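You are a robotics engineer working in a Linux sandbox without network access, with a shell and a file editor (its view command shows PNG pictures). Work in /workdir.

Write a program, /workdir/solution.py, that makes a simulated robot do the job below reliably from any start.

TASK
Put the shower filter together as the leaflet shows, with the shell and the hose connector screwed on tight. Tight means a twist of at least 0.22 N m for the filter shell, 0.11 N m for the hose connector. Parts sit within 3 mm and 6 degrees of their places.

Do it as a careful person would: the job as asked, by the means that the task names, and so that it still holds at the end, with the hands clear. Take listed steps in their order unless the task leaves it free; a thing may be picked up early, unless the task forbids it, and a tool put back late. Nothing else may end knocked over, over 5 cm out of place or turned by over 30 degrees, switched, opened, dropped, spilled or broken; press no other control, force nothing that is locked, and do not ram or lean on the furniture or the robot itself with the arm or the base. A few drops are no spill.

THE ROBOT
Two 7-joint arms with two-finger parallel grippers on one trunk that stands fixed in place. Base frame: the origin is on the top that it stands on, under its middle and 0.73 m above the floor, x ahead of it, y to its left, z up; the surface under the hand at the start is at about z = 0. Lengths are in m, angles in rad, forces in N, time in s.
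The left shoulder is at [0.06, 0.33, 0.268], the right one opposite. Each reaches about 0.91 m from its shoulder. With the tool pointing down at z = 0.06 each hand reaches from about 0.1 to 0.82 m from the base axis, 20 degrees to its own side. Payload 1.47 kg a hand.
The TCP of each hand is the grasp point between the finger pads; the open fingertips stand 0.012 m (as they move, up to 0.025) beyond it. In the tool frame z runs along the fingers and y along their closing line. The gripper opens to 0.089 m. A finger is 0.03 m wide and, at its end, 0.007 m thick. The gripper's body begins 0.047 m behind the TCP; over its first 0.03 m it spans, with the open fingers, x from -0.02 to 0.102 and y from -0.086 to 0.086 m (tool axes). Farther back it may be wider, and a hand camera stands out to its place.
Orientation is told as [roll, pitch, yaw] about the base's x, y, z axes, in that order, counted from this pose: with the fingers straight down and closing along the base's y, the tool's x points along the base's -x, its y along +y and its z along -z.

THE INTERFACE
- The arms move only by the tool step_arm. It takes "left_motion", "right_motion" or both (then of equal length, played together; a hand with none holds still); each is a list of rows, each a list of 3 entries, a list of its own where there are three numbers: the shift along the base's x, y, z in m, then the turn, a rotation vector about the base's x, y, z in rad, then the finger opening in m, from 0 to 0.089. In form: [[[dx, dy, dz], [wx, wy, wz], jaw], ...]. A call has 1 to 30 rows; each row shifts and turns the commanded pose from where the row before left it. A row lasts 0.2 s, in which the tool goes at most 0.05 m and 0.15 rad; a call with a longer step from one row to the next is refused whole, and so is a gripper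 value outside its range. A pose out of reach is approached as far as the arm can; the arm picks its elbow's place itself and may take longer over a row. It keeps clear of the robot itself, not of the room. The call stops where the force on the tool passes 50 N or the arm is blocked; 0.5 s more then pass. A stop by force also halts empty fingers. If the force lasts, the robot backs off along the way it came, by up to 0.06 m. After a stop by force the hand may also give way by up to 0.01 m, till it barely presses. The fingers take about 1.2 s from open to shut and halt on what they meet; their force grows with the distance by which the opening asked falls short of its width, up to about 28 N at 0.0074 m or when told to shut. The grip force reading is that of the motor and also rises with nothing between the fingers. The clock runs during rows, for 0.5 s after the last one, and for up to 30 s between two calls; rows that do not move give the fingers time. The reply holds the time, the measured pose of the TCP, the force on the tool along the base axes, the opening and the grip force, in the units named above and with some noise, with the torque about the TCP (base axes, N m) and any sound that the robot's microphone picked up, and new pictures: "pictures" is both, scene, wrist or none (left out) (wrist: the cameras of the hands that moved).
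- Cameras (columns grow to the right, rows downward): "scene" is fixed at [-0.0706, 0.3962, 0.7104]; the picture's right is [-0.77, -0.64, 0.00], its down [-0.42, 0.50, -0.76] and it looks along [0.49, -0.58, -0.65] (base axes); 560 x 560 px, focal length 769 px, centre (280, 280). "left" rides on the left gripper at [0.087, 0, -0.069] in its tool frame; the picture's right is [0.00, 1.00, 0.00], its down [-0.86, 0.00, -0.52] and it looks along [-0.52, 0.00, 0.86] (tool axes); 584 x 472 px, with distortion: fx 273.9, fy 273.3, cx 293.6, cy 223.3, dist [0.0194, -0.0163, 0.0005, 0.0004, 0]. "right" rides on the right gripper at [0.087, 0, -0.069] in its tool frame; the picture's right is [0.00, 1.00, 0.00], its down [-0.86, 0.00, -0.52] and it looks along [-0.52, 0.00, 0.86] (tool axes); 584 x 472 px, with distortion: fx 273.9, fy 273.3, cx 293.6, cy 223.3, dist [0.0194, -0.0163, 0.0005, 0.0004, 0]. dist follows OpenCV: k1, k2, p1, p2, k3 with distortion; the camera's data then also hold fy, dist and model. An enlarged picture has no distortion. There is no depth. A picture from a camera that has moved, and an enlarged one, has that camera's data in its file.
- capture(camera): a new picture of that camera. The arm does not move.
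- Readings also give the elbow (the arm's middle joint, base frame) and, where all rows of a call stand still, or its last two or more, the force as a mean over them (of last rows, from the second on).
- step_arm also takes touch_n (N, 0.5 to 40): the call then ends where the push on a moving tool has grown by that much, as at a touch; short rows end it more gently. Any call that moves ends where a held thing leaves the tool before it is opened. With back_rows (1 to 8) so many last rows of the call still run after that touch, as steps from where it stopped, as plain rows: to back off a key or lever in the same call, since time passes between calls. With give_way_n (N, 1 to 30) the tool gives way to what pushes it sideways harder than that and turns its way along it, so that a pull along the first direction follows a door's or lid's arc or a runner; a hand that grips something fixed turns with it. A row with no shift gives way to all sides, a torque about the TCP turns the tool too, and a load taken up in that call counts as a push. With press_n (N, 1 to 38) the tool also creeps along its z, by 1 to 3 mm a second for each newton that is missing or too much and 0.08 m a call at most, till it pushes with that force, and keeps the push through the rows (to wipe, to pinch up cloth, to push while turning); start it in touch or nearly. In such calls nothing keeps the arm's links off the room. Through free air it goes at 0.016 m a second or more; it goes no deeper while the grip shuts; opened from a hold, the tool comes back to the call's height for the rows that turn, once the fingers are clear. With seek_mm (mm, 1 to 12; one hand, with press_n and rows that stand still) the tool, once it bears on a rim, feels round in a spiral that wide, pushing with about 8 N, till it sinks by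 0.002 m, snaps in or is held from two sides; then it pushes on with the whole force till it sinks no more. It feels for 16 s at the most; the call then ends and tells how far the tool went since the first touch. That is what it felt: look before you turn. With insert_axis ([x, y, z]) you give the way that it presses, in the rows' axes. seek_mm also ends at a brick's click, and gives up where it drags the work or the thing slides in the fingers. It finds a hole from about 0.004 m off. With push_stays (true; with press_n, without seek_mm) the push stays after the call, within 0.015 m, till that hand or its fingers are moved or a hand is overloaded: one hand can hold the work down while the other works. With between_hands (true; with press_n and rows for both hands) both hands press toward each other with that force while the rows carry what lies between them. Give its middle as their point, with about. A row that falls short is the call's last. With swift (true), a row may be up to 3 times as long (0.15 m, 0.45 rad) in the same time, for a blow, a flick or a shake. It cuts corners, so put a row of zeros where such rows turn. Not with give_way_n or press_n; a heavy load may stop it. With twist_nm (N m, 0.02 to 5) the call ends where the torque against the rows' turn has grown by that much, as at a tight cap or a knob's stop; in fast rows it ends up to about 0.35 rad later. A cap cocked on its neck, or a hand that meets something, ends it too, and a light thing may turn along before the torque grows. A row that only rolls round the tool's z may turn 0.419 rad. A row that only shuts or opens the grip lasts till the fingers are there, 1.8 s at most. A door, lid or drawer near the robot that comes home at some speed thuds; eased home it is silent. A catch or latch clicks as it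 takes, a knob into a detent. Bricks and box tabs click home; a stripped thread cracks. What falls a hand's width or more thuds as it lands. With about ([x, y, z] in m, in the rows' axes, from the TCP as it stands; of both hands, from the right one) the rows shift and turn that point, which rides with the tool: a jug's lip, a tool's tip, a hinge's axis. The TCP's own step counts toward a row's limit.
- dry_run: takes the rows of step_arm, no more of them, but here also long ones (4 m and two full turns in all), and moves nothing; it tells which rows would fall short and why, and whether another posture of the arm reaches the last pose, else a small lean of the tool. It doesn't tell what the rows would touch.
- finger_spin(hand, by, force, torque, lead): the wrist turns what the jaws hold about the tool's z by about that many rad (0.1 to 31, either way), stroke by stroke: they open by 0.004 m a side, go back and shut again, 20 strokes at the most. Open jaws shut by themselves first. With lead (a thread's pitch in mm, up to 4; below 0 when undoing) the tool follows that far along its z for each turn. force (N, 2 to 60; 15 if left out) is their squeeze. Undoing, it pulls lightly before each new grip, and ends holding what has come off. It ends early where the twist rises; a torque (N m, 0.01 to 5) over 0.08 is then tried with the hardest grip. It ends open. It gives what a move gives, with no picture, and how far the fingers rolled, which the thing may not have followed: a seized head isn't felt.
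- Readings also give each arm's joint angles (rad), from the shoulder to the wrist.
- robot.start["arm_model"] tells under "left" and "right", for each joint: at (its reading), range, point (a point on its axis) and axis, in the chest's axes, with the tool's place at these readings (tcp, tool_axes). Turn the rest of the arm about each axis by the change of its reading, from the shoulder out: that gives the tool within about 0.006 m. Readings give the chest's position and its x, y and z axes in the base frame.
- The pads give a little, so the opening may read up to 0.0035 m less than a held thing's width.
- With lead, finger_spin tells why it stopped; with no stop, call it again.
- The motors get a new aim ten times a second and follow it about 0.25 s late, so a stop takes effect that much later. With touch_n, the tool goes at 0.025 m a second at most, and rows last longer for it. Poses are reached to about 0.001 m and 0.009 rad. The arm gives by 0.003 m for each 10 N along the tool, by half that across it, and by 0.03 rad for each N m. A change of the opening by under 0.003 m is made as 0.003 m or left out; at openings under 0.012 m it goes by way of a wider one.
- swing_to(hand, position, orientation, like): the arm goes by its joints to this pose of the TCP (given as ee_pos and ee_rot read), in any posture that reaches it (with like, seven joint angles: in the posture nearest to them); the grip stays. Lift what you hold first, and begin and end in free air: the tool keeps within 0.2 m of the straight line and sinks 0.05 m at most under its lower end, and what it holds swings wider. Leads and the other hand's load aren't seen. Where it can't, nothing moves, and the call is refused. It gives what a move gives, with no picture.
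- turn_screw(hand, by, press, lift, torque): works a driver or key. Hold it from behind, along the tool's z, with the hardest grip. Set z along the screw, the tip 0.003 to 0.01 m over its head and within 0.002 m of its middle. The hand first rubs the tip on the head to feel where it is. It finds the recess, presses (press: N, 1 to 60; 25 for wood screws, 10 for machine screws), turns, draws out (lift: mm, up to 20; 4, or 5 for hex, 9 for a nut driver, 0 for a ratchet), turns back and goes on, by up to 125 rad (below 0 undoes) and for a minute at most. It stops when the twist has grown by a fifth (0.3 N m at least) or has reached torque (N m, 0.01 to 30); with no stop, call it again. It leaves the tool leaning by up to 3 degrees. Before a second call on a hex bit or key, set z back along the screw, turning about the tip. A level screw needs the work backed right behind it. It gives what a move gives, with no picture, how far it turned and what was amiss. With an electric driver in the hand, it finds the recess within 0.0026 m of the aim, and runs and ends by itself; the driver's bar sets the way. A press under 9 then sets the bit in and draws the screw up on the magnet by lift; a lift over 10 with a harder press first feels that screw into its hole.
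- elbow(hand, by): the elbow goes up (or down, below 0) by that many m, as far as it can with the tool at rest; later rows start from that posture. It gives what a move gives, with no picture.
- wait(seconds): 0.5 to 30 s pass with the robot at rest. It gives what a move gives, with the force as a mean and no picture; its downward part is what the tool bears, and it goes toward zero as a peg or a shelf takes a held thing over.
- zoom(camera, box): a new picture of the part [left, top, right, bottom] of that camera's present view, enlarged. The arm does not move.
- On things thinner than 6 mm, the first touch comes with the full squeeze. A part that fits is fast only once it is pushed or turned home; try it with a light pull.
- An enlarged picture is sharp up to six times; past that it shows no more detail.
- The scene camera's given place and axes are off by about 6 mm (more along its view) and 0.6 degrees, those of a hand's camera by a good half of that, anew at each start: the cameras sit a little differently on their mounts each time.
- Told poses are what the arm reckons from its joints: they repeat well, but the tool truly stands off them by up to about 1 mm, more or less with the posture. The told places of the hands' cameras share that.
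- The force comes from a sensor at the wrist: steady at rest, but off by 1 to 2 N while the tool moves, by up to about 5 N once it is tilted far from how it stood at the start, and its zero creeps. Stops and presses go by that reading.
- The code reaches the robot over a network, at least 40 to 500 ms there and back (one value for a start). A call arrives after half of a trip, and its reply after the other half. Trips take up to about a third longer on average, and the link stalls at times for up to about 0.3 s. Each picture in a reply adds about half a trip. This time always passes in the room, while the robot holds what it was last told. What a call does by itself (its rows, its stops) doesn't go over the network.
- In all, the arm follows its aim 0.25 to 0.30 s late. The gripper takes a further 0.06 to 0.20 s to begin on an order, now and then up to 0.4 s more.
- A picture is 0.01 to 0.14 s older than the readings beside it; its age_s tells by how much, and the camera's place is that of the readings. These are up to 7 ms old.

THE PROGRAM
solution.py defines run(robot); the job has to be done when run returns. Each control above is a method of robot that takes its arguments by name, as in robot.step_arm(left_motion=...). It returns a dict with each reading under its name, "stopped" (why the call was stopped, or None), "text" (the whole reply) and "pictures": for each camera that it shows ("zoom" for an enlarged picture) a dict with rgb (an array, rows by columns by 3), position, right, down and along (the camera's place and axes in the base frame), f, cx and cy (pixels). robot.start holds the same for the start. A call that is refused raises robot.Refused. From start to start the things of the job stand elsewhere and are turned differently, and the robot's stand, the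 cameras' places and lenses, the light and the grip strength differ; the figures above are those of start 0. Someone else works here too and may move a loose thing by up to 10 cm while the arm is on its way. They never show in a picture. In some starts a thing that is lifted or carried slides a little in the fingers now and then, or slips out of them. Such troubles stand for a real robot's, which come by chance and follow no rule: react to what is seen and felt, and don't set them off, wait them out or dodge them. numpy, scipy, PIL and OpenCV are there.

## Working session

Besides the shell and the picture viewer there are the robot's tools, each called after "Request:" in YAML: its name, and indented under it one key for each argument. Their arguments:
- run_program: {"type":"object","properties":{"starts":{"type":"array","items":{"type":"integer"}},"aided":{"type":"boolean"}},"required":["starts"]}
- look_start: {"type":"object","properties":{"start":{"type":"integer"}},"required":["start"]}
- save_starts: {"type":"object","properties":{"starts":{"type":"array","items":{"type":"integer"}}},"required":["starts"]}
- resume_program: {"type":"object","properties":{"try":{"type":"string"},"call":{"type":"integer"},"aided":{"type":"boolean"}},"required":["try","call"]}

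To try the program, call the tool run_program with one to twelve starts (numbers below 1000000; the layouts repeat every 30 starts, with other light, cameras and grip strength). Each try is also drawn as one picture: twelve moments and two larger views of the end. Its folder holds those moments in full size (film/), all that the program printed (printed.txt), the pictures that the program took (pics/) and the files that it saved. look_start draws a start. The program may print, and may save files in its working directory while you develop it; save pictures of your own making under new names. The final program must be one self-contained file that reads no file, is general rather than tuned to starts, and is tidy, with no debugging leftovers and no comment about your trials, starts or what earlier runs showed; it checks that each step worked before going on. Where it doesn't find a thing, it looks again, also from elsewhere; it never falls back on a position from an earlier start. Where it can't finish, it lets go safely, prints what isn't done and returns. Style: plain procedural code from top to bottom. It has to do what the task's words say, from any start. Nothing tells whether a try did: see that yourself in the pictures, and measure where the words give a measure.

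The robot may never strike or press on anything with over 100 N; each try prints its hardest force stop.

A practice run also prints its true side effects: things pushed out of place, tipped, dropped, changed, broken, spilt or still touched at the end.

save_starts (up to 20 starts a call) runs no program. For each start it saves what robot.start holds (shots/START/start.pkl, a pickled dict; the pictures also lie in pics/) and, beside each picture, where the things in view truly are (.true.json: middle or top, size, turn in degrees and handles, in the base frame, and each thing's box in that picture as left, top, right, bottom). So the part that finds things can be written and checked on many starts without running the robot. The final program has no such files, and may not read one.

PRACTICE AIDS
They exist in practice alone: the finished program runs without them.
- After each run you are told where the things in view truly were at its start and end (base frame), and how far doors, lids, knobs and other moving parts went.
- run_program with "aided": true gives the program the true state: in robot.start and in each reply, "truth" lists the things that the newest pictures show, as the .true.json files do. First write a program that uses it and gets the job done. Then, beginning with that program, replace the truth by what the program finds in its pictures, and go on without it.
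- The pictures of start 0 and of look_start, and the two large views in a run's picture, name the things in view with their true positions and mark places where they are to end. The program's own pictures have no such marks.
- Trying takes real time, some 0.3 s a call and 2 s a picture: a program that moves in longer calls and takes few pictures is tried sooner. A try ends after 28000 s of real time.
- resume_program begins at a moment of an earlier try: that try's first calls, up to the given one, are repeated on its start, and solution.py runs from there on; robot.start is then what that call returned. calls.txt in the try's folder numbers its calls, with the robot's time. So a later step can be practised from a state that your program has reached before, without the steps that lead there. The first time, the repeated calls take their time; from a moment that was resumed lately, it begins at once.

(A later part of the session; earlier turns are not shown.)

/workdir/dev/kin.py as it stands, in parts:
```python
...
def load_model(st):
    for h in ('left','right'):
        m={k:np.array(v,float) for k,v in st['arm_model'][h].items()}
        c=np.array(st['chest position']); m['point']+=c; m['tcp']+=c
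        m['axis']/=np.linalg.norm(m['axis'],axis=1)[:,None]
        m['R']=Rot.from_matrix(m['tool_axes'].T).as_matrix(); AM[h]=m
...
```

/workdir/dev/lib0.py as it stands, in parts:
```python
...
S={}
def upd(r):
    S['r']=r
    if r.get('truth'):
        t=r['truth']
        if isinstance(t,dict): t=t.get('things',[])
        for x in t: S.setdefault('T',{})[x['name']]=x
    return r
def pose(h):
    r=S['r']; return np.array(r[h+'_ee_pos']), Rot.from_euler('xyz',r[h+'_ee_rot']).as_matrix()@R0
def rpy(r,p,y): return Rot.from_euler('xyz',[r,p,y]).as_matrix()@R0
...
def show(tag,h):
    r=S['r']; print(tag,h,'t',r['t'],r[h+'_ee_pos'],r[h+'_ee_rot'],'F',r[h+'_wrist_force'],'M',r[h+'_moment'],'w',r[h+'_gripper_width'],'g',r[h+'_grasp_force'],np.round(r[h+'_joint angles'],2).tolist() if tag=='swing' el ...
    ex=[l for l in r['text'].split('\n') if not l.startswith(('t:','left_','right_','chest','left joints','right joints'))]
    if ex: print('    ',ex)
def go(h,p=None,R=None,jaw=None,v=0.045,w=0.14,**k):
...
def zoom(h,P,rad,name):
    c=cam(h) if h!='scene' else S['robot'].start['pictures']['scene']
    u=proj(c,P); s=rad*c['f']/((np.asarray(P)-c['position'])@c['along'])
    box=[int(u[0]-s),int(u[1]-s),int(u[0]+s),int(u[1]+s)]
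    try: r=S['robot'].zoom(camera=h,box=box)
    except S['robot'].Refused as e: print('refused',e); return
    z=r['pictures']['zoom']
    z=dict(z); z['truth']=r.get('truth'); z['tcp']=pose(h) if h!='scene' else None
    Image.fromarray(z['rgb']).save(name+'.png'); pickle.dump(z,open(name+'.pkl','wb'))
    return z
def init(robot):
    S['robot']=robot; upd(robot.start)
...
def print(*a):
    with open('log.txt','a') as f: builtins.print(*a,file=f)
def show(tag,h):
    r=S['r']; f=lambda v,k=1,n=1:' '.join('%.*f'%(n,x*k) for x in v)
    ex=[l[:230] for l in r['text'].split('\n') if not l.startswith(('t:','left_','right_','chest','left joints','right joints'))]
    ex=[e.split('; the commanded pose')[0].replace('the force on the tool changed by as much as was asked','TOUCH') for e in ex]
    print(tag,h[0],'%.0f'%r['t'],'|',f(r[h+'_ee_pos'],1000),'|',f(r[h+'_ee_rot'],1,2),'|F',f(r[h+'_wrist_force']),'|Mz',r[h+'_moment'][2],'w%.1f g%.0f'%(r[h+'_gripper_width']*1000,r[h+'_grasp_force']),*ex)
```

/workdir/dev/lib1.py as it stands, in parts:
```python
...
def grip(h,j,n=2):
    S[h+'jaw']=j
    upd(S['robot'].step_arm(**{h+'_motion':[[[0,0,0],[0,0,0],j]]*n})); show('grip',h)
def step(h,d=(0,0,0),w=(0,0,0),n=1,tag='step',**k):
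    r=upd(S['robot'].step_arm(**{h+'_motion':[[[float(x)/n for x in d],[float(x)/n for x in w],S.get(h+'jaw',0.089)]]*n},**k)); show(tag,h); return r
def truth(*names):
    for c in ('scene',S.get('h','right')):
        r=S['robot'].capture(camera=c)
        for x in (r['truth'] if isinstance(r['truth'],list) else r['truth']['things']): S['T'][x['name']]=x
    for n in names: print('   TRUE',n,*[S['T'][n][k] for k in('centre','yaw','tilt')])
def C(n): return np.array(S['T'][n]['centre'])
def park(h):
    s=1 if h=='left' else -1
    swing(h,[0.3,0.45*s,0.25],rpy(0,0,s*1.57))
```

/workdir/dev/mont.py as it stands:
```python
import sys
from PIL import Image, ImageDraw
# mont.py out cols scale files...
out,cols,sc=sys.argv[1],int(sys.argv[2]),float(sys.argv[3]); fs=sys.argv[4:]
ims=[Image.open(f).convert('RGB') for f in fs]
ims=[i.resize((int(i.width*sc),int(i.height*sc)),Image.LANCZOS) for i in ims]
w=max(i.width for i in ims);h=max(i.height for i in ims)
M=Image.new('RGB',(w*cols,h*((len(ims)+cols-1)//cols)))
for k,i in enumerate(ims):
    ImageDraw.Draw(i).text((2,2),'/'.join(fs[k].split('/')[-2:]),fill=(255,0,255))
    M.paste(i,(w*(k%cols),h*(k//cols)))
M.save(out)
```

Request:
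resume_program:
  try: "005_start1"
  call: 68
  aided: true

```text
start 1: the program ran to its end; ended at 100 s after 21 calls; force stops 0; side effects: none; picture: runs/006_start1/film.png
truly, at the start (base frame, m): filter cup middle [0.286, -0.003, 0.038], turned 12.0 degrees; strainer middle [0.137, 0.036, 0.035], turned -12.0 degrees; pleated cartridge middle [0.322, 0.176, 0.039], turned -94.0 degrees; sealing ring middle [0.203, -0.106, 0.02], turned -94.0 degrees; filter shell middle [0.362, -0.111, 0.045], turned 50.0 degrees; hose connector middle [0.357, 0.102, 0.028], turned 127.0 degrees; shower filter leaflet middle [0.551, 0.086, 0.133], turned -91.0 degrees; teal work board middle [0.267, 0.015, 0.009], turned -94.0 degrees; face cloth middle [0.412, 0.543, 0.018], its own corners [[0.47, 0.545, 0.003], [0.446, 0.441, 0.018], [0.392, 0.421, 0.029], [0.469, 0.659, 0.003]], 29% lying open
truly, at the end (base frame, m): filter cup middle [0.287, -0.002, 0.038], turned 12.0 degrees; strainer middle [0.287, -0.001, 0.059], turned -12.0 degrees; pleated cartridge middle [0.287, -0.002, 0.071], turned -94.0 degrees; sealing ring middle [0.203, -0.107, 0.02], turned -94.0 degrees; filter shell middle [0.362, -0.111, 0.045], turned 50.0 degrees; hose connector middle [0.357, 0.102, 0.028], turned 128.0 degrees; teal work board middle [0.267, 0.015, 0.009], turned -94.0 degrees; face cloth middle [0.412, 0.543, 0.018], its own corners [[0.47, 0.545, 0.003], [0.446, 0.441, 0.018], [0.392, 0.421, 0.029], [0.469, 0.659, 0.003]], 29% lying open; shower filter leaflet middle [0.551, 0.086, 0.133], turned -91.0 degrees
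```

```bash
cd /workdir/runs/006*; cat log.txt; python3 ../../dev/mont.py /tmp/a.png 4 0.6 r?.png
```

```text
dict_keys(['stopped', 'text', 't', 'left_ee_pos', 'left_ee_rot', 'left_wrist_force', 'left_mean force', 'left_moment', 'left_gripper_width', 'left_grasp_force', 'left_joint angles', 'left_elbow', 'right_ee_pos', 'right_ee_rot', 'right_wrist_force', 'right_mean force', 'right_moment', 'right_gripper_width', 'right_grasp_force', 'right_joint angles', 'right_elbow', "right joints allow a turn about the tool's z of", 'chest position', 'chest axes', 'truth', 'pictures', 'arm_model'])
go r 81 | 203.2 -106.5 34.5 | 0.00 0.00 -0.07 |F -0.2 -0.1 -0.1 |Mz 0.0 w69.6 g0
grip r 83 | 203.2 -106.5 34.4 | 0.00 0.00 -0.07 |F -0.1 -0.1 0.1 |Mz 0.0 w55.2 g0
go r 86 | 202.7 -107.8 131.5 | 0.00 0.00 -0.07 |F -0.1 0.1 0.3 |Mz 0.0 w54.8 g0
   TRUE sealing ring [0.203, -0.107, 0.02] -94.0 0
go r 90 | 286.8 -2.6 129.0 | -0.00 -0.00 -0.07 |F -0.3 -0.4 0.2 |Mz 0.0 w54.8 g0
   TRUE sealing ring [0.203, -0.107, 0.02] -94.0 0
step r 94 | 287.4 -2.6 72.0 | 0.00 -0.00 -0.07 |F -0.5 -0.3 1.6 |Mz 0.0 w54.8 g0 stopped in row 12 (right hand): TOUCH
   TRUE sealing ring [0.203, -0.107, 0.02] -94.0 0
   TRUE filter cup [0.287, -0.002, 0.038] 12.0 0
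refused 477 is not a number from 0 to 472
grip r 97 | 287.3 -2.6 72.0 | 0.00 -0.00 -0.07 |F -0.4 0.0 0.2 |Mz 0.0 w65.6 g0
   TRUE sealing ring [0.203, -0.107, 0.02] -94.0 0
refused 477 is not a number from 0 to 472
go r 99 | 286.6 -2.1 160.8 | -0.00 -0.00 -0.07 |F -0.2 -0.2 0.1 |Mz 0.0 w65.6 g0
   TRUE sealing ring [0.203, -0.107, 0.02] -94.0 0
   TRUE filter cup [0.287, -0.002, 0.038] 12.0 0
```

View /tmp/a.png

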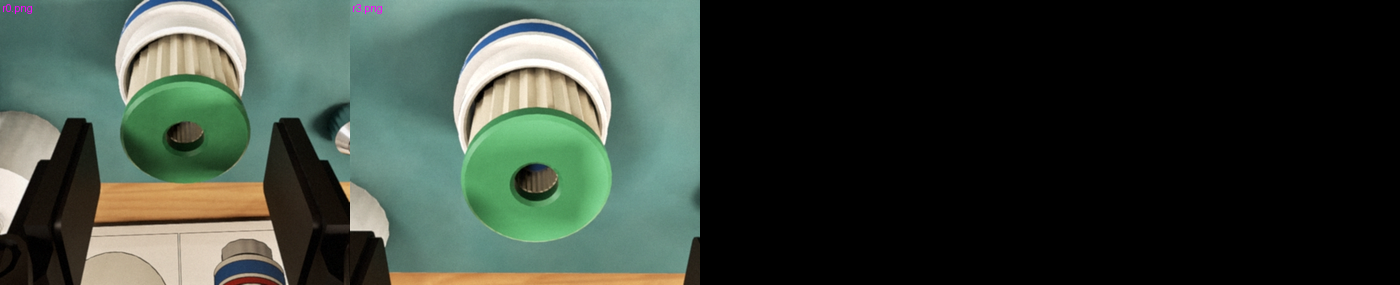

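```bash
cd /workdir; sed -i 's/box=\[int(u\[0\]-s),int(u\[1\]-s),int(u\[0\]+s),int(u\[1\]+s)\]/box=[max(0,int(u[0]-s)),max(0,int(u[1]-s)),min(560,int(u[0]+s)),min(472 if h!="scene" else 560,int(u[1]+s))]/' dev/lib0.py
cat dev/lib0.py dev/kin.py dev/lib1.py - > solution.py <<'E'
def run(robot):
    init(robot); S['T']={}
    h='right'; S['rightjaw']=0.07
    R=rpy(0,0,-0.07); n='sealing ring'
    for j in (0.057,0.055,0.052,0.048,0.04):
        robot.wait(seconds=3)
        truth(n); c=C(n)
        go(h,[c[0],c[1],0.034],R)
        grip(h,j); zoom(h,c,0.045,'a%d'%(j*1000))
        step(h,[0,0,0.01],n=4); truth(n); zoom(h,c+[0,0,.01],0.045,'b%d'%(j*1000))
        robot.wait(seconds=5); truth(n)
        step(h,[0,0,-0.009],n=4)
        grip(h,0.07)
E
```

```text
(no output)
```

Request:
resume_program:
  try: "005_start1"
  call: 68
  aided: true

```text
start 1: the program ran to its end; ended at 185 s after 75 calls; force stops 1, the hardest at 50 N; side effects: none; picture: runs/007_start1/film.png
truly, at the start (base frame, m): filter cup middle [0.286, -0.003, 0.038], turned 12.0 degrees; strainer middle [0.137, 0.036, 0.035], turned -12.0 degrees; pleated cartridge middle [0.322, 0.176, 0.039], turned -94.0 degrees; sealing ring middle [0.203, -0.106, 0.02], turned -94.0 degrees; filter shell middle [0.362, -0.111, 0.045], turned 50.0 degrees; hose connector middle [0.357, 0.102, 0.028], turned 127.0 degrees; shower filter leaflet middle [0.551, 0.086, 0.133], turned -91.0 degrees; teal work board middle [0.267, 0.015, 0.009], turned -94.0 degrees; face cloth middle [0.412, 0.543, 0.018], its own corners [[0.47, 0.545, 0.003], [0.446, 0.441, 0.018], [0.392, 0.421, 0.029], [0.469, 0.659, 0.003]], 29% lying open
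truly, at the end (base frame, m): filter cup middle [0.287, -0.002, 0.038], turned 12.0 degrees; sealing ring middle [0.202, -0.106, 0.02], turned -91.0 degrees; filter shell middle [0.363, -0.111, 0.045], turned 50.0 degrees; hose connector middle [0.357, 0.102, 0.028], turned 128.0 degrees; teal work board middle [0.267, 0.015, 0.009], turned -94.0 degrees; face cloth middle [0.412, 0.543, 0.018], its own corners [[0.47, 0.545, 0.003], [0.446, 0.441, 0.018], [0.392, 0.421, 0.029], [0.469, 0.659, 0.003]], 29% lying open; shower filter leaflet middle [0.551, 0.086, 0.133], turned -91.0 degrees
```

```bash
cd /workdir/runs/007*; cat log.txt; python3 ../../dev/mont.py /tmp/a.png 5 0.5 a??.png b??.png
```

```text
   TRUE sealing ring [0.203, -0.107, 0.02] -94.0 0
go r 86 | 203.1 -106.6 33.6 | 0.00 0.00 -0.07 |F -0.2 -0.2 0.1 |Mz 0.0 w69.6 g0
grip r 87 | 203.1 -106.6 33.6 | 0.00 0.00 -0.07 |F -0.1 -0.1 0.2 |Mz 0.0 w56.8 g1
step r 89 | 202.7 -106.9 43.4 | 0.00 0.00 -0.07 |F -0.1 -0.1 0.1 |Mz -0.01 w57.6 g2
   TRUE sealing ring [0.203, -0.107, 0.02] -94.0 0
   TRUE sealing ring [0.203, -0.107, 0.02] -93.0 0
step r 98 | 202.4 -107.6 35.5 | -0.00 0.00 -0.07 |F -1.2 -2.1 3.8 |Mz -0.03 w57.2 g1
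grip r 100 | 202.4 -107.6 35.7 | -0.01 0.00 -0.07 |F -0.2 -0.1 0.2 |Mz 0.0 w70.0 g0
   TRUE sealing ring [0.203, -0.107, 0.02] -93.0 0
go r 106 | 203.4 -106.0 33.5 | 0.01 -0.01 -0.07 |F -0.2 -0.1 0.0 |Mz 0.0 w70.0 g0
grip r 107 | 203.4 -106.0 33.6 | 0.01 -0.01 -0.07 |F -0.3 -0.2 0.7 |Mz 0.0 w55.5 g1
step r 109 | 203.1 -106.3 43.2 | 0.01 -0.01 -0.07 |F -0.1 -0.3 -0.1 |Mz 0.0 w55.2 g1
   TRUE sealing ring [0.203, -0.106, 0.02] -93.0 0
   TRUE sealing ring [0.203, -0.105, 0.02] -93.0 0
step r 119 | 203.5 -105.1 43.3 | 0.00 -0.01 -0.07 |F -8.5 -4.9 25.6 |Mz -0.06 w57.6 g9
grip r 121 | 203.6 -104.8 44.9 | -0.00 -0.01 -0.07 |F -0.3 0.0 -0.1 |Mz 0.0 w70.4 g0
   TRUE sealing ring [0.203, -0.105, 0.02] -93.0 0
go r 127 | 202.9 -105.4 28.6 | -0.00 0.01 -0.07 |F -0.7 -1.1 1.7 |Mz 0.0 w70.4 g0 stops so far: 1, the hardest at 50 N stopped in row 1 (right hand): the force on the tool passed its limit at 50 N (the readings are from after the stop)
grip r 129 | 203.6 -104.0 32.2 | 0.00 0.00 -0.07 |F -2.0 -2.5 12.0 |Mz 0.0 w53.6 g6 stops so far: 1, the hardest at 50 N
step r 131 | 202.4 -105.6 35.7 | 0.00 0.00 -0.07 |F -0.2 -0.2 0.0 |Mz 0.0 w50.8 g1 stops so far: 1, the hardest at 50 N stopped in row 4 (right hand): the held thing left the tool
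   TRUE sealing ring [0.203, -0.106, 0.02] -92.0 0
   TRUE sealing ring [0.202, -0.106, 0.02] -92.0 0
step r 140 | 203.0 -105.0 32.2 | -0.00 0.00 -0.07 |F -2.8 -3.2 14.9 |Mz 0.0 w52.4 g4 stops so far: 1, the hardest at 50 N
grip r 143 | 203.1 -104.9 32.6 | 0.00 0.00 -0.07 |F -0.2 0.0 0.1 |Mz 0.0 w70.0 g0 stops so far: 1, the hardest at 50 N
   TRUE sealing ring [0.203, -0.105, 0.02] -92.0 0
go r 148 | 202.6 -105.6 28.4 | 0.00 0.00 -0.07 |F -0.8 -0.3 2.0 |Mz 0.01 w70.0 g0 stops so far: 1, the hardest at 50 N
grip r 150 | 203.0 -104.3 32.6 | 0.00 0.00 -0.07 |F -2.1 -1.3 11.5 |Mz 0.02 w50.0 g4 stops so far: 1, the hardest at 50 N
step r 152 | 202.1 -106.5 34.9 | 0.00 0.00 -0.07 |F -0.3 0.0 0.2 |Mz 0.0 w46.7 g0 stops so far: 1, the hardest at 50 N stopped in row 4 (right hand): the held thing left the tool
   TRUE sealing ring [0.202, -0.106, 0.02] -92.0 0
   TRUE sealing ring [0.202, -0.106, 0.02] -92.0 0
step r 161 | 202.3 -105.2 32.7 | -0.01 0.00 -0.07 |F -4.5 -4.0 19.7 |Mz -0.02 w48.8 g5 stops so far: 1, the hardest at 50 N
grip r 163 | 202.3 -104.9 33.4 | -0.01 0.00 -0.07 |F -0.2 -0.2 0.1 |Mz 0.0 w69.6 g0 stops so far: 1, the hardest at 50 N
   TRUE sealing ring [0.202, -0.105, 0.02] -92.0 0
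go r 169 | 201.5 -106.2 28.6 | 0.00 -0.00 -0.07 |F -1.0 -0.1 5.0 |Mz -0.03 w70.0 g1 stops so far: 1, the hardest at 50 N
grip r 171 | 202.1 -105.1 33.7 | 0.00 0.00 -0.07 |F -3.8 -5.0 21.3 |Mz 0.01 w43.6 g12 stops so far: 1, the hardest at 50 N
step r 174 | 201.6 -106.2 36.9 | 0.00 0.00 -0.07 |F -0.2 0.3 0.6 |Mz 0.0 w40.4 g1 stops so far: 1, the hardest at 50 N stopped in row 4 (right hand): the held thing left the tool
   TRUE sealing ring [0.202, -0.106, 0.02] -91.0 0
   TRUE sealing ring [0.202, -0.106, 0.02] -91.0 0
step r 183 | 201.8 -105.5 33.7 | -0.00 0.00 -0.07 |F -3.3 -4.7 17.8 |Mz 0.01 w41.3 g5 stops so far: 1, the hardest at 50 N
grip r 185 | 201.7 -105.5 34.1 | 0.00 0.00 -0.07 |F -0.2 -0.2 0.2 |Mz 0.01 w70.0 g0 stops so far: 1, the hardest at 50 N
```

View /tmp/a.png

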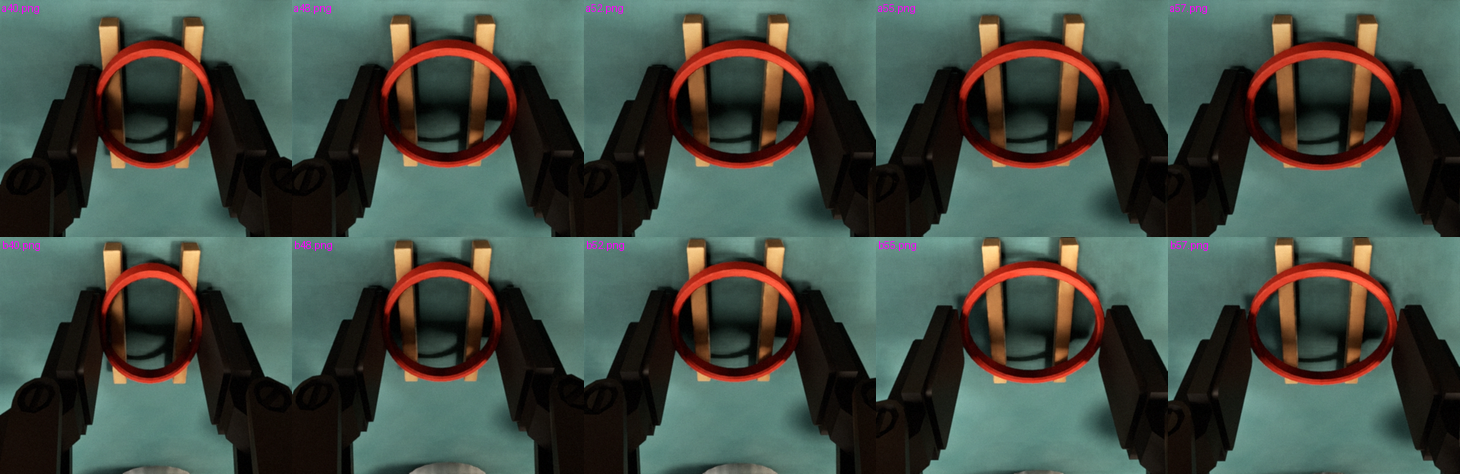

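```bash
cd /workdir; cat >> dev/lib1.py <<'E'
def aim(h): return S.get('aim'+h) or pose(h)
def step(h,d=(0,0,0),w=(0,0,0),n=1,tag='step',**k):
    p,R=aim(h)
    r=upd(S['robot'].step_arm(**{h+'_motion':[[[float(x)/n for x in d],[float(x)/n for x in w],S.get(h+'jaw',0.089)]]*n},**k)); show(tag,h)
    S['aim'+h]=pose(h) if r['stopped'] or 'press_n' in k or 'give_way_n' in k else (p+d,Rot.from_rotvec(w).as_matrix()@R)
    return r
def go(h,p=None,R=None,jaw=None,v=0.045,w=0.14,**k):
    if jaw is not None: S[h+'jaw']=jaw
    p0,Rc=aim(h); d=np.array(p0 if p is None else p)-p0; rv=Rot.from_matrix((Rc if R is None else R)@Rc.T).as_rotvec()
    n=min(30,max(1,int(np.ceil(max(np.linalg.norm(d)/v,np.linalg.norm(rv)/w)))))
    return step(h,d,rv,n,'go',**k)
_sw=swing
def swing(h,p,R,q=None):
    _sw(h,p,R,q); S['aim'+h]=(np.array(p,float),R)
E
cat dev/lib0.py dev/kin.py dev/lib1.py - > solution.py <<'E'
def run(robot):
    init(robot); S['T']={}
    h='right'; S['rightjaw']=0.07
    R=rpy(0,0,-0.07); n='sealing ring'
    cup=np.array([0.287,-0.002,0.038])
    for j in (0.053,0.048,0.04):
        truth(n); c=C(n)
        go(h,[c[0],c[1],0.036],R)
        grip(h,j)
        step(h,[0,0,0.015],n=4); truth(n); zoom(h,c+[0,0,.01],0.045,'b%d'%(j*1000))
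        step(h,[0,0,-0.014],n=4,touch_n=2)
        grip(h,0.07)
    truth(n); c=C(n)
    go(h,[c[0],c[1],0.06],R)
    off=R[:,1]*0.0255
    go(h,c+off+[0,0,0.04],R,jaw=0.02); grip(h,0.02)
    go(h,c+off+[0,0,0.0235],R,touch_n=2)
    grip(h,0); truth(n); zoom(h,c,0.045,'w0')
    step(h,[0,0,0.095],n=8); truth(n); zoom(h,c+[0,0,.095],0.045,'w1')
    go(h,cup+off+[0,0,0.1],R,v=0.015); truth(n); zoom(h,cup+[0,0,.06],0.045,'w2')
    step(h,[0,0,-0.02],n=8,touch_n=1.5); truth(n); zoom(h,cup+[0,0,.06],0.045,'w3')
    grip(h,0.013); truth(n,'filter cup'); 
    step(h,[0,0,0.02],n=2);zoom(h,cup+[0,0,.03],0.05,'w4')
E
```

```text
(no output)
```

Request:
resume_program:
  try: "005_start1"
  call: 68
  aided: true

```text
start 1: the program ran to its end; ended at 131 s after 57 calls; force stops 0; side effects: none; picture: runs/008_start1/film.png
truly, at the start (base frame, m): filter cup middle [0.286, -0.003, 0.038], turned 12.0 degrees; strainer middle [0.137, 0.036, 0.035], turned -12.0 degrees; pleated cartridge middle [0.322, 0.176, 0.039], turned -94.0 degrees; sealing ring middle [0.203, -0.106, 0.02], turned -94.0 degrees; filter shell middle [0.362, -0.111, 0.045], turned 50.0 degrees; hose connector middle [0.357, 0.102, 0.028], turned 127.0 degrees; shower filter leaflet middle [0.551, 0.086, 0.133], turned -91.0 degrees; teal work board middle [0.267, 0.015, 0.009], turned -94.0 degrees; face cloth middle [0.412, 0.543, 0.018], its own corners [[0.47, 0.545, 0.003], [0.446, 0.441, 0.018], [0.392, 0.421, 0.029], [0.469, 0.659, 0.003]], 29% lying open
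truly, at the end (base frame, m): filter cup middle [0.287, -0.002, 0.038], turned 12.0 degrees; strainer middle [0.287, -0.003, 0.059], turned -12.0 degrees; pleated cartridge middle [0.287, -0.003, 0.071], turned -94.0 degrees; sealing ring middle [0.287, -0.001, 0.062], turned -103.0 degrees; filter shell middle [0.362, -0.111, 0.045], turned 50.0 degrees; hose connector middle [0.357, 0.102, 0.028], turned 128.0 degrees; teal work board middle [0.267, 0.015, 0.009], turned -94.0 degrees; shower filter leaflet middle [0.551, 0.086, 0.133], turned -91.0 degrees; face cloth middle [0.412, 0.543, 0.018], its own corners [[0.47, 0.545, 0.003], [0.446, 0.441, 0.018], [0.392, 0.421, 0.029], [0.469, 0.659, 0.003]], 29% lying open
```

```bash
cd /workdir/runs/008*; cat log.txt; python3 ../../dev/mont.py /tmp/a.png 4 0.55 b??.png w?.png
```

```text
   TRUE sealing ring [0.203, -0.107, 0.02] -94.0 0
go r 82 | 203.1 -106.7 35.5 | 0.00 0.00 -0.07 |F -0.1 -0.1 0.2 |Mz 0.0 w69.6 g0
grip r 83 | 203.2 -106.5 35.6 | 0.00 0.00 -0.07 |F -0.3 0.3 0.6 |Mz 0.0 w53.2 g0
step r 85 | 203.2 -106.4 51.7 | 0.00 0.00 -0.07 |F -0.1 -0.5 0.0 |Mz 0.0 w52.8 g0
   TRUE sealing ring [0.203, -0.107, 0.02] -94.0 0
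step r 88 | 203.4 -105.9 45.4 | 0.00 0.00 -0.07 |F -0.9 -0.8 2.4 |Mz 0.03 w52.8 g0 stopped in row 4 (right hand): TOUCH
grip r 89 | 202.8 -106.9 45.1 | 0.00 0.00 -0.07 |F -0.2 -0.3 0.1 |Mz 0.0 w69.6 g0
   TRUE sealing ring [0.203, -0.107, 0.02] -94.0 0
go r 91 | 202.2 -107.5 35.7 | 0.00 0.00 -0.07 |F -0.1 -0.2 0.4 |Mz 0.0 w69.6 g0
grip r 92 | 202.2 -107.5 35.8 | 0.00 0.00 -0.07 |F -0.1 -0.3 0.7 |Mz 0.0 w48.0 g1
step r 94 | 202.7 -107.0 51.5 | 0.00 0.00 -0.07 |F -0.2 -0.1 -0.1 |Mz 0.0 w47.6 g0
   TRUE sealing ring [0.204, -0.107, 0.02] -94.0 0
step r 97 | 202.4 -107.0 46.0 | 0.00 0.00 -0.07 |F -1.1 -0.6 2.9 |Mz 0.0 w48.0 g0 stopped in row 4 (right hand): TOUCH
grip r 98 | 203.0 -108.3 46.3 | 0.00 0.00 -0.07 |F -0.2 -0.1 -0.1 |Mz 0.0 w70.0 g0
   TRUE sealing ring [0.204, -0.107, 0.02] -94.0 0
go r 100 | 204.2 -108.1 35.3 | -0.00 0.00 -0.07 |F -0.2 -0.1 0.1 |Mz 0.0 w70.0 g0
grip r 102 | 204.3 -107.9 35.6 | 0.00 -0.01 -0.07 |F -0.1 -0.2 1.0 |Mz 0.0 w40.4 g1
step r 103 | 204.2 -107.9 50.8 | 0.00 -0.01 -0.07 |F -0.3 -0.1 0.0 |Mz 0.0 w40.0 g0
   TRUE sealing ring [0.204, -0.108, 0.02] -94.0 0
step r 106 | 204.7 -107.7 47.4 | 0.00 -0.01 -0.07 |F -0.4 -0.1 0.5 |Mz -0.01 w40.0 g0 stopped in row 3 (right hand): TOUCH
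grip r 108 | 204.7 -107.7 47.3 | 0.00 -0.01 -0.07 |F -0.2 -0.3 0.1 |Mz 0.0 w70.0 g0
   TRUE sealing ring [0.204, -0.108, 0.02] -94.0 0
go r 110 | 203.6 -108.4 59.9 | 0.00 0.01 -0.07 |F 0.2 -0.2 0.0 |Mz 0.0 w70.0 g0
go r 111 | 205.0 -82.6 59.4 | -0.00 0.00 -0.07 |F -0.2 -0.3 0.0 |Mz 0.0 w20.0 g0
grip r 112 | 205.1 -82.6 59.4 | -0.00 0.00 -0.07 |F -0.3 -0.4 0.0 |Mz 0.0 w20.0 g0
go r 114 | 205.0 -82.6 42.7 | -0.00 0.00 -0.07 |F -0.3 0.0 0.0 |Mz 0.0 w20.0 g0
grip r 115 | 205.2 -82.7 43.7 | -0.00 0.00 -0.07 |F -0.3 -0.2 0.2 |Mz 0.0 w7.6 g26
   TRUE sealing ring [0.203, -0.109, 0.02] -95.0 0
step r 119 | 205.2 -82.7 139.1 | -0.00 0.00 -0.07 |F -0.4 -0.1 -0.1 |Mz 0.0 w7.6 g26
   TRUE sealing ring [0.203, -0.108, 0.115] -95.0 0
go r 123 | 288.3 23.3 137.6 | 0.00 0.00 -0.07 |F -0.4 -0.1 0.1 |Mz 0.0 w6.4 g26
   TRUE sealing ring [0.286, -0.002, 0.114] -104.0 0
step r 126 | 288.3 23.7 124.7 | 0.00 0.00 -0.07 |F -0.3 -0.3 0.8 |Mz 0.0 w6.4 g26 stopped in row 7 (right hand): TOUCH
   TRUE sealing ring [0.286, -0.002, 0.101] -104.0 0
grip r 128 | 288.3 23.7 125.0 | 0.00 0.00 -0.07 |F -0.3 0.0 1.2 |Mz 0.0 w12.8 g0
   TRUE sealing ring [0.287, -0.001, 0.062] -103.0 18
   TRUE filter cup [0.287, -0.002, 0.038] 12.0 0
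step r 130 | 287.9 23.3 144.6 | 0.00 0.00 -0.07 |F 0.0 -0.1 0.0 |Mz 0.0 w12.8 g0
```

View /tmp/a.png

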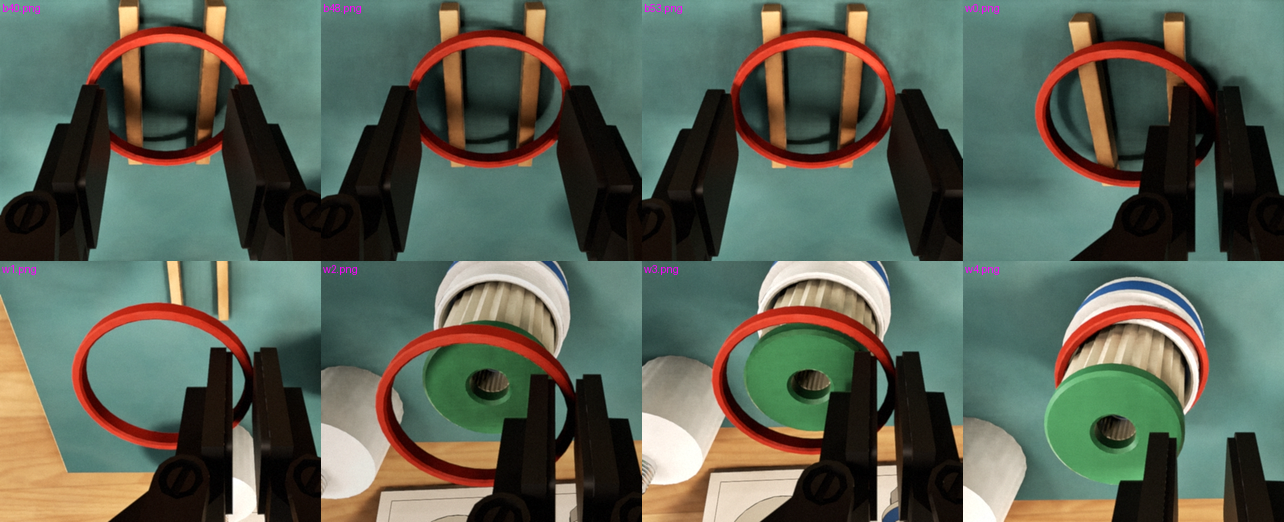

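```bash
cd /workdir; tail -1 runs/008*/calls.txt
cat dev/lib0.py dev/kin.py dev/lib1.py - > solution.py <<'E'
def run(robot):
    init(robot); S['T']={}; load_model(robot.start)
    h='right'; S['rightjaw']=0.048
    R=rpy(0,0,-0.07); n='sealing ring'
    cup=np.array([0.2868,-0.0025,0.038])
    go(h,cup+[0,0,0.1],R); grip(h,0.049)
    go(h,cup+[0,0,0.065],R,touch_n=2)
    step(h,[0,0,-0.018],n=12,touch_n=2); truth(n,'filter cup'); zoom(h,cup+[0,0,.025],0.045,'w0')
    grip(h,0.054); truth(n,'filter cup'); zoom(h,cup+[0,0,.025],0.045,'w1')
    step(h,[0,0,-0.025],n=12,touch_n=3); truth(n,'filter cup'); zoom(h,cup+[0,0,.025],0.045,'w2')
    grip(h,0.075)
    go(h,cup+[0,0,0.13],R);zoom(h,cup+[0,0,.025],0.045,'w3'); truth(n,'filter cup','filter shell')
    if C(n)[2]>0.057: return
    n='filter shell'; c=C(n); R=rpy(0,0,-1.57)
    swing(h,[c[0],c[1],0.17],R)
    go(h,[c[0],c[1],0.058],R,v=0.02); grip(h,0)
    go(h,[c[0],c[1],0.16],R); go(h,[cup[0],cup[1],0.16],R); truth(n); zoom(h,cup+[0,0,.07],0.05,'w4')
    step(h,[0,0,-0.07],n=14,touch_n=3); truth(n,'filter cup'); zoom(h,cup+[0,0,.04],0.05,'w5')
    step(h,n=8,press_n=8); truth(n,'filter cup')
    for i in range(4):
        step(h,w=[0,0,-0.7],n=6,press_n=8,twist_nm=0.3); truth(n,'filter cup')
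E
```

```text
125 130.6 s zoom
```

Request:
resume_program:
  try: "008_start1"
  call: 125
  aided: true

```text
start 1: the program ran to its end; ended at 178 s after 47 calls; force stops 0; side effects: none; picture: runs/009_start1/film.png
truly, at the start (base frame, m): filter cup middle [0.286, -0.003, 0.038], turned 12.0 degrees; strainer middle [0.137, 0.036, 0.035], turned -12.0 degrees; pleated cartridge middle [0.322, 0.176, 0.039], turned -94.0 degrees; sealing ring middle [0.203, -0.106, 0.02], turned -94.0 degrees; filter shell middle [0.362, -0.111, 0.045], turned 50.0 degrees; hose connector middle [0.357, 0.102, 0.028], turned 127.0 degrees; shower filter leaflet middle [0.551, 0.086, 0.133], turned -91.0 degrees; teal work board middle [0.267, 0.015, 0.009], turned -94.0 degrees; face cloth middle [0.412, 0.543, 0.018], its own corners [[0.47, 0.545, 0.003], [0.446, 0.441, 0.018], [0.392, 0.421, 0.029], [0.469, 0.659, 0.003]], 29% lying open
truly, at the end (base frame, m): filter cup middle [0.322, 0.036, 0.039], turned -47.0 degrees; pleated cartridge middle [0.348, 0.059, 0.038], turned -44.0 degrees; sealing ring middle [0.203, -0.109, 0.02], turned -108.0 degrees; filter shell middle [0.195, -0.05, 0.04], turned 144.0 degrees; teal work board middle [0.267, 0.015, 0.009], turned -94.0 degrees; face cloth middle [0.412, 0.543, 0.018], its own corners [[0.47, 0.545, 0.003], [0.446, 0.441, 0.018], [0.392, 0.421, 0.029], [0.469, 0.659, 0.003]], 29% lying open; shower filter leaflet middle [0.551, 0.086, 0.133], turned -91.0 degrees
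```

```bash
cd /workdir/runs/009*; cat log.txt; python3 ../../dev/mont.py /tmp/a.png 4 0.55 w?.png
```

```text
go r 132 | 286.6 -2.4 137.7 | 0.00 -0.00 -0.07 |F -0.2 0.1 0.2 |Mz 0.0 w48.0 g0
grip r 133 | 286.6 -2.3 137.7 | 0.00 -0.00 -0.07 |F -0.3 0.0 0.1 |Mz 0.0 w48.0 g0
go r 135 | 286.5 -2.4 103.1 | 0.00 -0.00 -0.07 |F -0.3 -0.2 0.3 |Mz 0.0 w48.0 g0
step r 138 | 286.3 -2.6 85.1 | 0.00 -0.00 -0.07 |F -0.2 -0.2 0.3 |Mz 0.0 w48.0 g0
   TRUE sealing ring [0.203, -0.109, 0.02] -108.0 0
   TRUE filter cup [0.322, 0.036, 0.039] -47.0 90
grip r 141 | 286.3 -2.5 85.2 | 0.00 -0.00 -0.07 |F -0.2 -0.2 0.2 |Mz 0.0 w54.0 g0
   TRUE sealing ring [0.203, -0.109, 0.02] -108.0 0
   TRUE filter cup [0.322, 0.036, 0.039] -47.0 90
step r 144 | 286.9 -1.6 82.0 | 0.01 -0.00 -0.07 |F -0.6 -0.3 0.9 |Mz 0.0 w54.0 g0 stopped in row 4 (right hand): TOUCH
   TRUE sealing ring [0.203, -0.109, 0.02] -108.0 0
   TRUE filter cup [0.322, 0.036, 0.039] -47.0 90
grip r 147 | 286.4 -2.5 81.8 | 0.01 -0.00 -0.07 |F -0.1 -0.2 0.4 |Mz 0.0 w74.8 g0
go r 148 | 286.4 -3.6 167.8 | 0.00 0.00 -0.07 |F -0.4 -0.3 0.2 |Mz 0.0 w74.8 g0
   TRUE sealing ring [0.203, -0.109, 0.02] -108.0 0
   TRUE filter cup [0.322, 0.036, 0.039] -47.0 90
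   TRUE filter shell [0.362, -0.111, 0.045] 50.0 0
swing r 151 | 362.5 -111.2 170.0 | 0.00 0.00 -1.57 |F -0.2 0.0 0.2 |Mz 0.0 w74.8 g0
go r 153 | 362.4 -111.0 57.6 | 0.00 -0.00 -1.57 |F -0.4 0.0 0.2 |Mz 0.0 w74.8 g0
grip r 155 | 362.2 -111.2 57.8 | 0.00 -0.00 -1.57 |F -0.6 0.0 0.5 |Mz 0.0 w59.2 g25
go r 156 | 361.6 -111.3 160.2 | 0.00 -0.00 -1.57 |F 0.0 0.0 -0.2 |Mz 0.0 w59.2 g26
go r 158 | 286.0 -2.5 159.3 | 0.00 0.00 -1.57 |F -0.1 -0.3 0.2 |Mz 0.0 w18.8 g1 heard: thud stopped in row 3 (right hand): the held thing left the tool
   TRUE filter shell [0.315, -0.044, 0.045] 65.0 0
step r 163 | 286.2 -3.0 89.4 | 0.00 -0.00 -1.57 |F -0.2 -0.2 0.4 |Mz 0.0 w0.0 g21
   TRUE filter shell [0.315, -0.044, 0.045] 65.0 0
   TRUE filter cup [0.322, 0.036, 0.039] -47.0 90
step r 166 | 285.9 -3.0 63.3 | 0.00 -0.00 -1.56 |F -0.2 -0.1 0.1 |Mz 0.0 w0.0 g21
   TRUE filter shell [0.315, -0.044, 0.045] 65.0 0
   TRUE filter cup [0.322, 0.036, 0.039] -47.0 90
step r 169 | 286.4 -2.2 44.1 | 0.00 -0.00 -2.27 |F 0.1 0.5 1.0 |Mz 0.02 w0.0 g21
   TRUE filter shell [0.315, -0.044, 0.045] 65.0 0
   TRUE filter cup [0.322, 0.036, 0.039] -47.0 90
step r 172 | 289.4 0.2 49.5 | 0.02 0.01 -2.96 |F 2.4 1.5 11.8 |Mz 0.14 w0.0 g21
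   TRUE filter shell [0.306, -0.051, 0.051] 52.0 16
   TRUE filter cup [0.322, 0.036, 0.039] -47.0 90
step r 175 | 285.8 -1.7 49.3 | 0.01 0.00 2.62 |F -1.7 0.4 4.9 |Mz -0.07 w0.0 g21
   TRUE filter shell [0.282, -0.057, 0.055] 26.0 45
   TRUE filter cup [0.322, 0.036, 0.039] -47.0 90
step r 178 | 286.1 -3.0 34.5 | 0.00 0.00 1.92 |F -0.2 -0.3 0.3 |Mz 0.0 w0.0 g21
   TRUE filter shell [0.195, -0.05, 0.04] 144.0 133
   TRUE filter cup [0.322, 0.036, 0.039] -47.0 90
```

View /tmp/a.png

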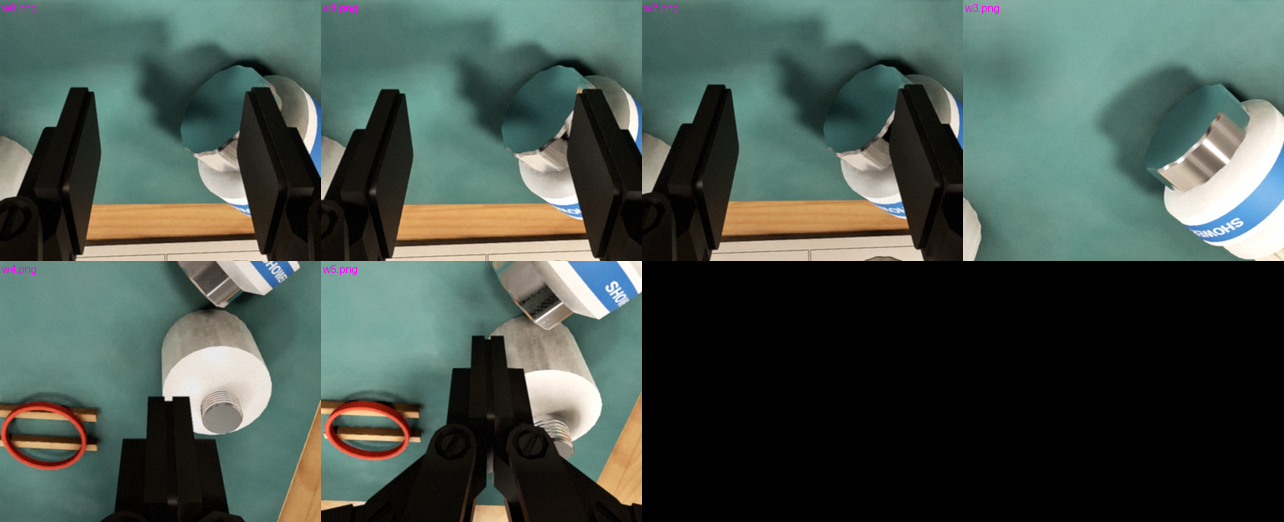

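```bash
cd /workdir
cat dev/lib0.py dev/kin.py dev/lib1.py - > solution.py <<'E'
def run(robot):
    init(robot); load_model(robot.start)
    h='right'; S['rightjaw']=0.07
    n='sealing ring'; c=C(n); R=rpy(0,0,np.radians(S['T'][n]['yaw']+90))
    park('left')
    swing(h,[c[0],c[1],0.17],R)
    for j,k in ((0.057,4),(0.057,1),(0.055,4),(0.055,1),(0.05,4),(0.03,4),(0,4)):
        truth(); c=C(n)
        go(h,[c[0],c[1],0.036 if j>0.045 else 0.0435],R,v=0.02)
        grip(h,j)
        step(h,[0,0,0.02],n=k); truth(n)
        step(h,[0,0,-0.019],n=4,touch_n=2)
        grip(h,0.07)
E
```

```text
(no output)
```

Request:
run_program:
  starts: [3]
  aided: true

```text
start 3: the program ran to its end; ended at 72 s after 65 calls; force stops 0; side effects: filter seal is still touched; picture: runs/010_start3/film.png
truly, at the start (base frame, m): filter cup middle [0.318, 0.032, 0.038], turned 3.0 degrees; strainer middle [0.17, 0.157, 0.035], turned 68.0 degrees; pleated cartridge middle [0.376, 0.163, 0.039], turned -25.0 degrees; sealing ring middle [0.245, -0.05, 0.02], turned -91.0 degrees; filter shell middle [0.374, -0.13, 0.045], turned -80.0 degrees; hose connector middle [0.437, 0.1, 0.028], turned -144.0 degrees; shower filter leaflet middle [0.587, 0.127, 0.133], turned -86.0 degrees; teal work board middle [0.303, 0.074, 0.009], turned -91.0 degrees
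truly, at the end (base frame, m): filter cup middle [0.318, 0.032, 0.038], turned 3.0 degrees; strainer middle [0.17, 0.157, 0.035], turned 68.0 degrees; pleated cartridge middle [0.376, 0.163, 0.039], turned -25.0 degrees; sealing ring middle [0.245, -0.053, 0.034], turned -93.0 degrees; filter shell middle [0.374, -0.13, 0.045], turned -80.0 degrees; hose connector middle [0.437, 0.1, 0.028], turned -144.0 degrees; teal work board middle [0.303, 0.074, 0.009], turned -91.0 degrees; face cloth middle [0.462, 0.593, 0.018], its own corners [[0.52, 0.595, 0.003], [0.496, 0.491, 0.018], [0.442, 0.471, 0.029], [0.519, 0.709, 0.003]], 29% lying open; shower filter leaflet middle [0.587, 0.127, 0.133], turned -86.0 degrees
```

```bash
cd /workdir/runs/010*; grep -B2 TRUE log.txt | grep -v "^--"
```

```text
grip r 9 | 245.2 -50.1 36.2 | 0.00 0.00 -0.02 |F -0.3 -0.1 0.4 |Mz 0.01 w57.2 g0
step r 11 | 245.4 -50.2 56.4 | 0.00 0.00 -0.02 |F 0.0 -0.2 0.3 |Mz -0.01 w56.8 g0
   TRUE sealing ring [0.245, -0.051, 0.02] -91.0 0
grip r 18 | 244.3 -50.9 35.8 | -0.00 -0.00 -0.02 |F 0.6 -0.2 -0.1 |Mz -0.01 w57.6 g1
step r 19 | 244.3 -51.0 55.7 | -0.00 -0.00 -0.02 |F 0.0 -0.3 -0.3 |Mz 0.0 w57.2 g1
   TRUE sealing ring [0.245, -0.052, 0.02] -91.0 0
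grip r 26 | 244.3 -50.9 36.1 | -0.00 -0.00 -0.02 |F -0.1 -0.3 0.0 |Mz -0.01 w55.5 g1
step r 28 | 244.7 -50.8 56.0 | -0.00 -0.01 -0.02 |F 0.0 -0.5 0.1 |Mz 0.0 w54.8 g0
   TRUE sealing ring [0.245, -0.051, 0.02] -91.0 0
grip r 35 | 245.3 -53.0 35.7 | 0.00 0.00 -0.02 |F -0.6 -0.5 0.2 |Mz 0.0 w55.2 g0
step r 36 | 245.4 -53.1 56.0 | 0.00 0.00 -0.02 |F -0.4 0.1 -0.4 |Mz 0.0 w55.5 g0
   TRUE sealing ring [0.245, -0.053, 0.02] -91.0 0
grip r 43 | 244.5 -53.6 36.2 | 0.01 -0.00 -0.02 |F -0.3 0.1 0.6 |Mz -0.01 w50.8 g1
step r 45 | 244.9 -53.3 55.7 | 0.01 -0.00 -0.02 |F -0.6 -0.3 0.0 |Mz -0.02 w50.0 g0
   TRUE sealing ring [0.245, -0.053, 0.02] -91.0 0
grip r 52 | 244.7 -53.1 43.5 | 0.00 0.00 -0.02 |F -1.0 0.0 2.1 |Mz 0.0 w30.0 g0
step r 54 | 245.0 -53.0 63.0 | 0.00 0.00 -0.02 |F -0.2 0.0 -0.2 |Mz -0.01 w29.6 g0
   TRUE sealing ring [0.245, -0.053, 0.039] -92.0 0
grip r 66 | 245.0 -53.2 43.2 | -0.01 0.00 -0.02 |F -0.5 -0.1 0.2 |Mz 0.0 w0.0 g22
step r 68 | 244.9 -53.1 63.1 | -0.01 0.00 -0.02 |F -0.4 -0.2 0.2 |Mz -0.01 w0.0 g22
   TRUE sealing ring [0.246, -0.055, 0.02] -92.0 0
```

```bash
cd /workdir; cat >> dev/lib1.py <<'E'
def tr(*names):
    print('   TRUE',*[x for n in names for x in [n[-4:]]+[S['T'][n][k] for k in('centre','yaw','tilt')]])
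E
cat > dev/exp1.py <<'E'
CUP='filter cup'
def pick(h,n,z,j,up,R,dest):
    for t in range(3):
        truth(); c=C(n)
        swing(h,[c[0],c[1],0.18],R); grip(h,j); c=C(n)
        go(h,[c[0],c[1],0.17],R)
        go(h,[c[0],c[1],z],R,v=0.02); grip(h,0)
        if go(h,[c[0],c[1],up],R,v=0.02)['stopped']: continue
        if go(h,[*C(dest)[:2],up],R,v=0.02)['stopped']: continue
        return
def run(robot):
    init(robot); load_model(robot.start)
    park('left'); h='right'; R=rpy(0,0,-1.57)
    for n,z,j,up in [('strainer',0.07,0.03,0.135),('pleated cartridge',0.072,0.07,0.16)]:
        pick(h,n,z,j,up,R,CUP)
        step(h,[0,0,-0.08],n=16,touch_n=3); tr(n,CUP)
        grip(h,j); step(h,[0,0,0.07],n=2)
    n='sealing ring'; truth(); c=C(n); R=rpy(0,0,np.radians(S['T'][n]['yaw']+90))
    swing(h,[c[0],c[1],0.18],R); grip(h,0.02)
    go(h,[c[0],c[1],0.0435],R,v=0.02)
    for j in (0.026,0.029,0.032,0.035): grip(h,j)
    zoom(h,c,0.045,'w0')
    step(h,[0,0,0.095],n=8); tr(n)
    if C(n)[2]<0.05:
        off=R[:,1]*0.0255; c=C(n)
        go(h,c+off+[0,0,0.04],R,jaw=0.02,v=0.02)
        go(h,c+off+[0,0,0.024],R,touch_n=2)
        grip(h,0); step(h,[0,0,0.095],n=8); tr(n); rel=0.016
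    else: rel=0.02
    truth(); d=C(CUP)-C(n); d[2]=0; step(h,d,n=10);  d=C(CUP)-C(n); d[2]=0; step(h,d)
    step(h,[0,0,-0.02],n=8,touch_n=1.5); tr(n,CUP)
    grip(h,rel); tr(n,CUP); step(h,[0,0,0.02],n=2); cup=C(CUP); zoom(h,cup+[0,0,.03],0.05,'w1')
    for k in range(3):
        R=rpy(0,0,-k*1.05); cup=C(CUP)
        go(h,cup+[0,0,0.1],R); grip(h,0.049)
        go(h,cup+[0,0,0.047],R,touch_n=2,v=0.003); tr(n,CUP)
        grip(h,0.054); tr(n,CUP)
        step(h,[0,0,-0.025],n=12,touch_n=3); tr(n,CUP)
        go(h,cup+[0,0,0.11],R)
        if C(n)[2]<0.056: break
    zoom(h,cup+[0,0,.025],0.045,'w2')
    if C(n)[2]>0.056: return
    for n,z,j,up,dest,tq in (('filter shell',0.058,0.08,0.16,CUP,0.33),('hose connector',0.038,0.05,0.17,'filter shell',0.16)):
        R=rpy(0,0,-0.5)
        pick(h,n,z,j,up,R,dest); truth(n,dest)
        step(h,[0,0,-0.07],n=14,touch_n=3); tr(n,CUP)
        step(h,n=8,press_n=8); tr(n,CUP)
        for s in range(5):
            for i in range(3):
                r=step(h,w=[0,0,-1.0],n=7,press_n=8 if s<2 else 25,twist_nm=tq); tr(n,CUP)
                if r['stopped']: break
            p=pose(h)[0]; grip(h,j)
            if r['stopped']: break
            go(h,p,R); grip(h,0)
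        grip(h,j); zoom(h,C(n),0.05,'w3'+n[0]); step(h,[0,0,0.07],n=2); tr(n,CUP)
E
cat dev/lib0.py dev/kin.py dev/lib1.py dev/exp1.py > solution.py
```

```text
(no output)
```

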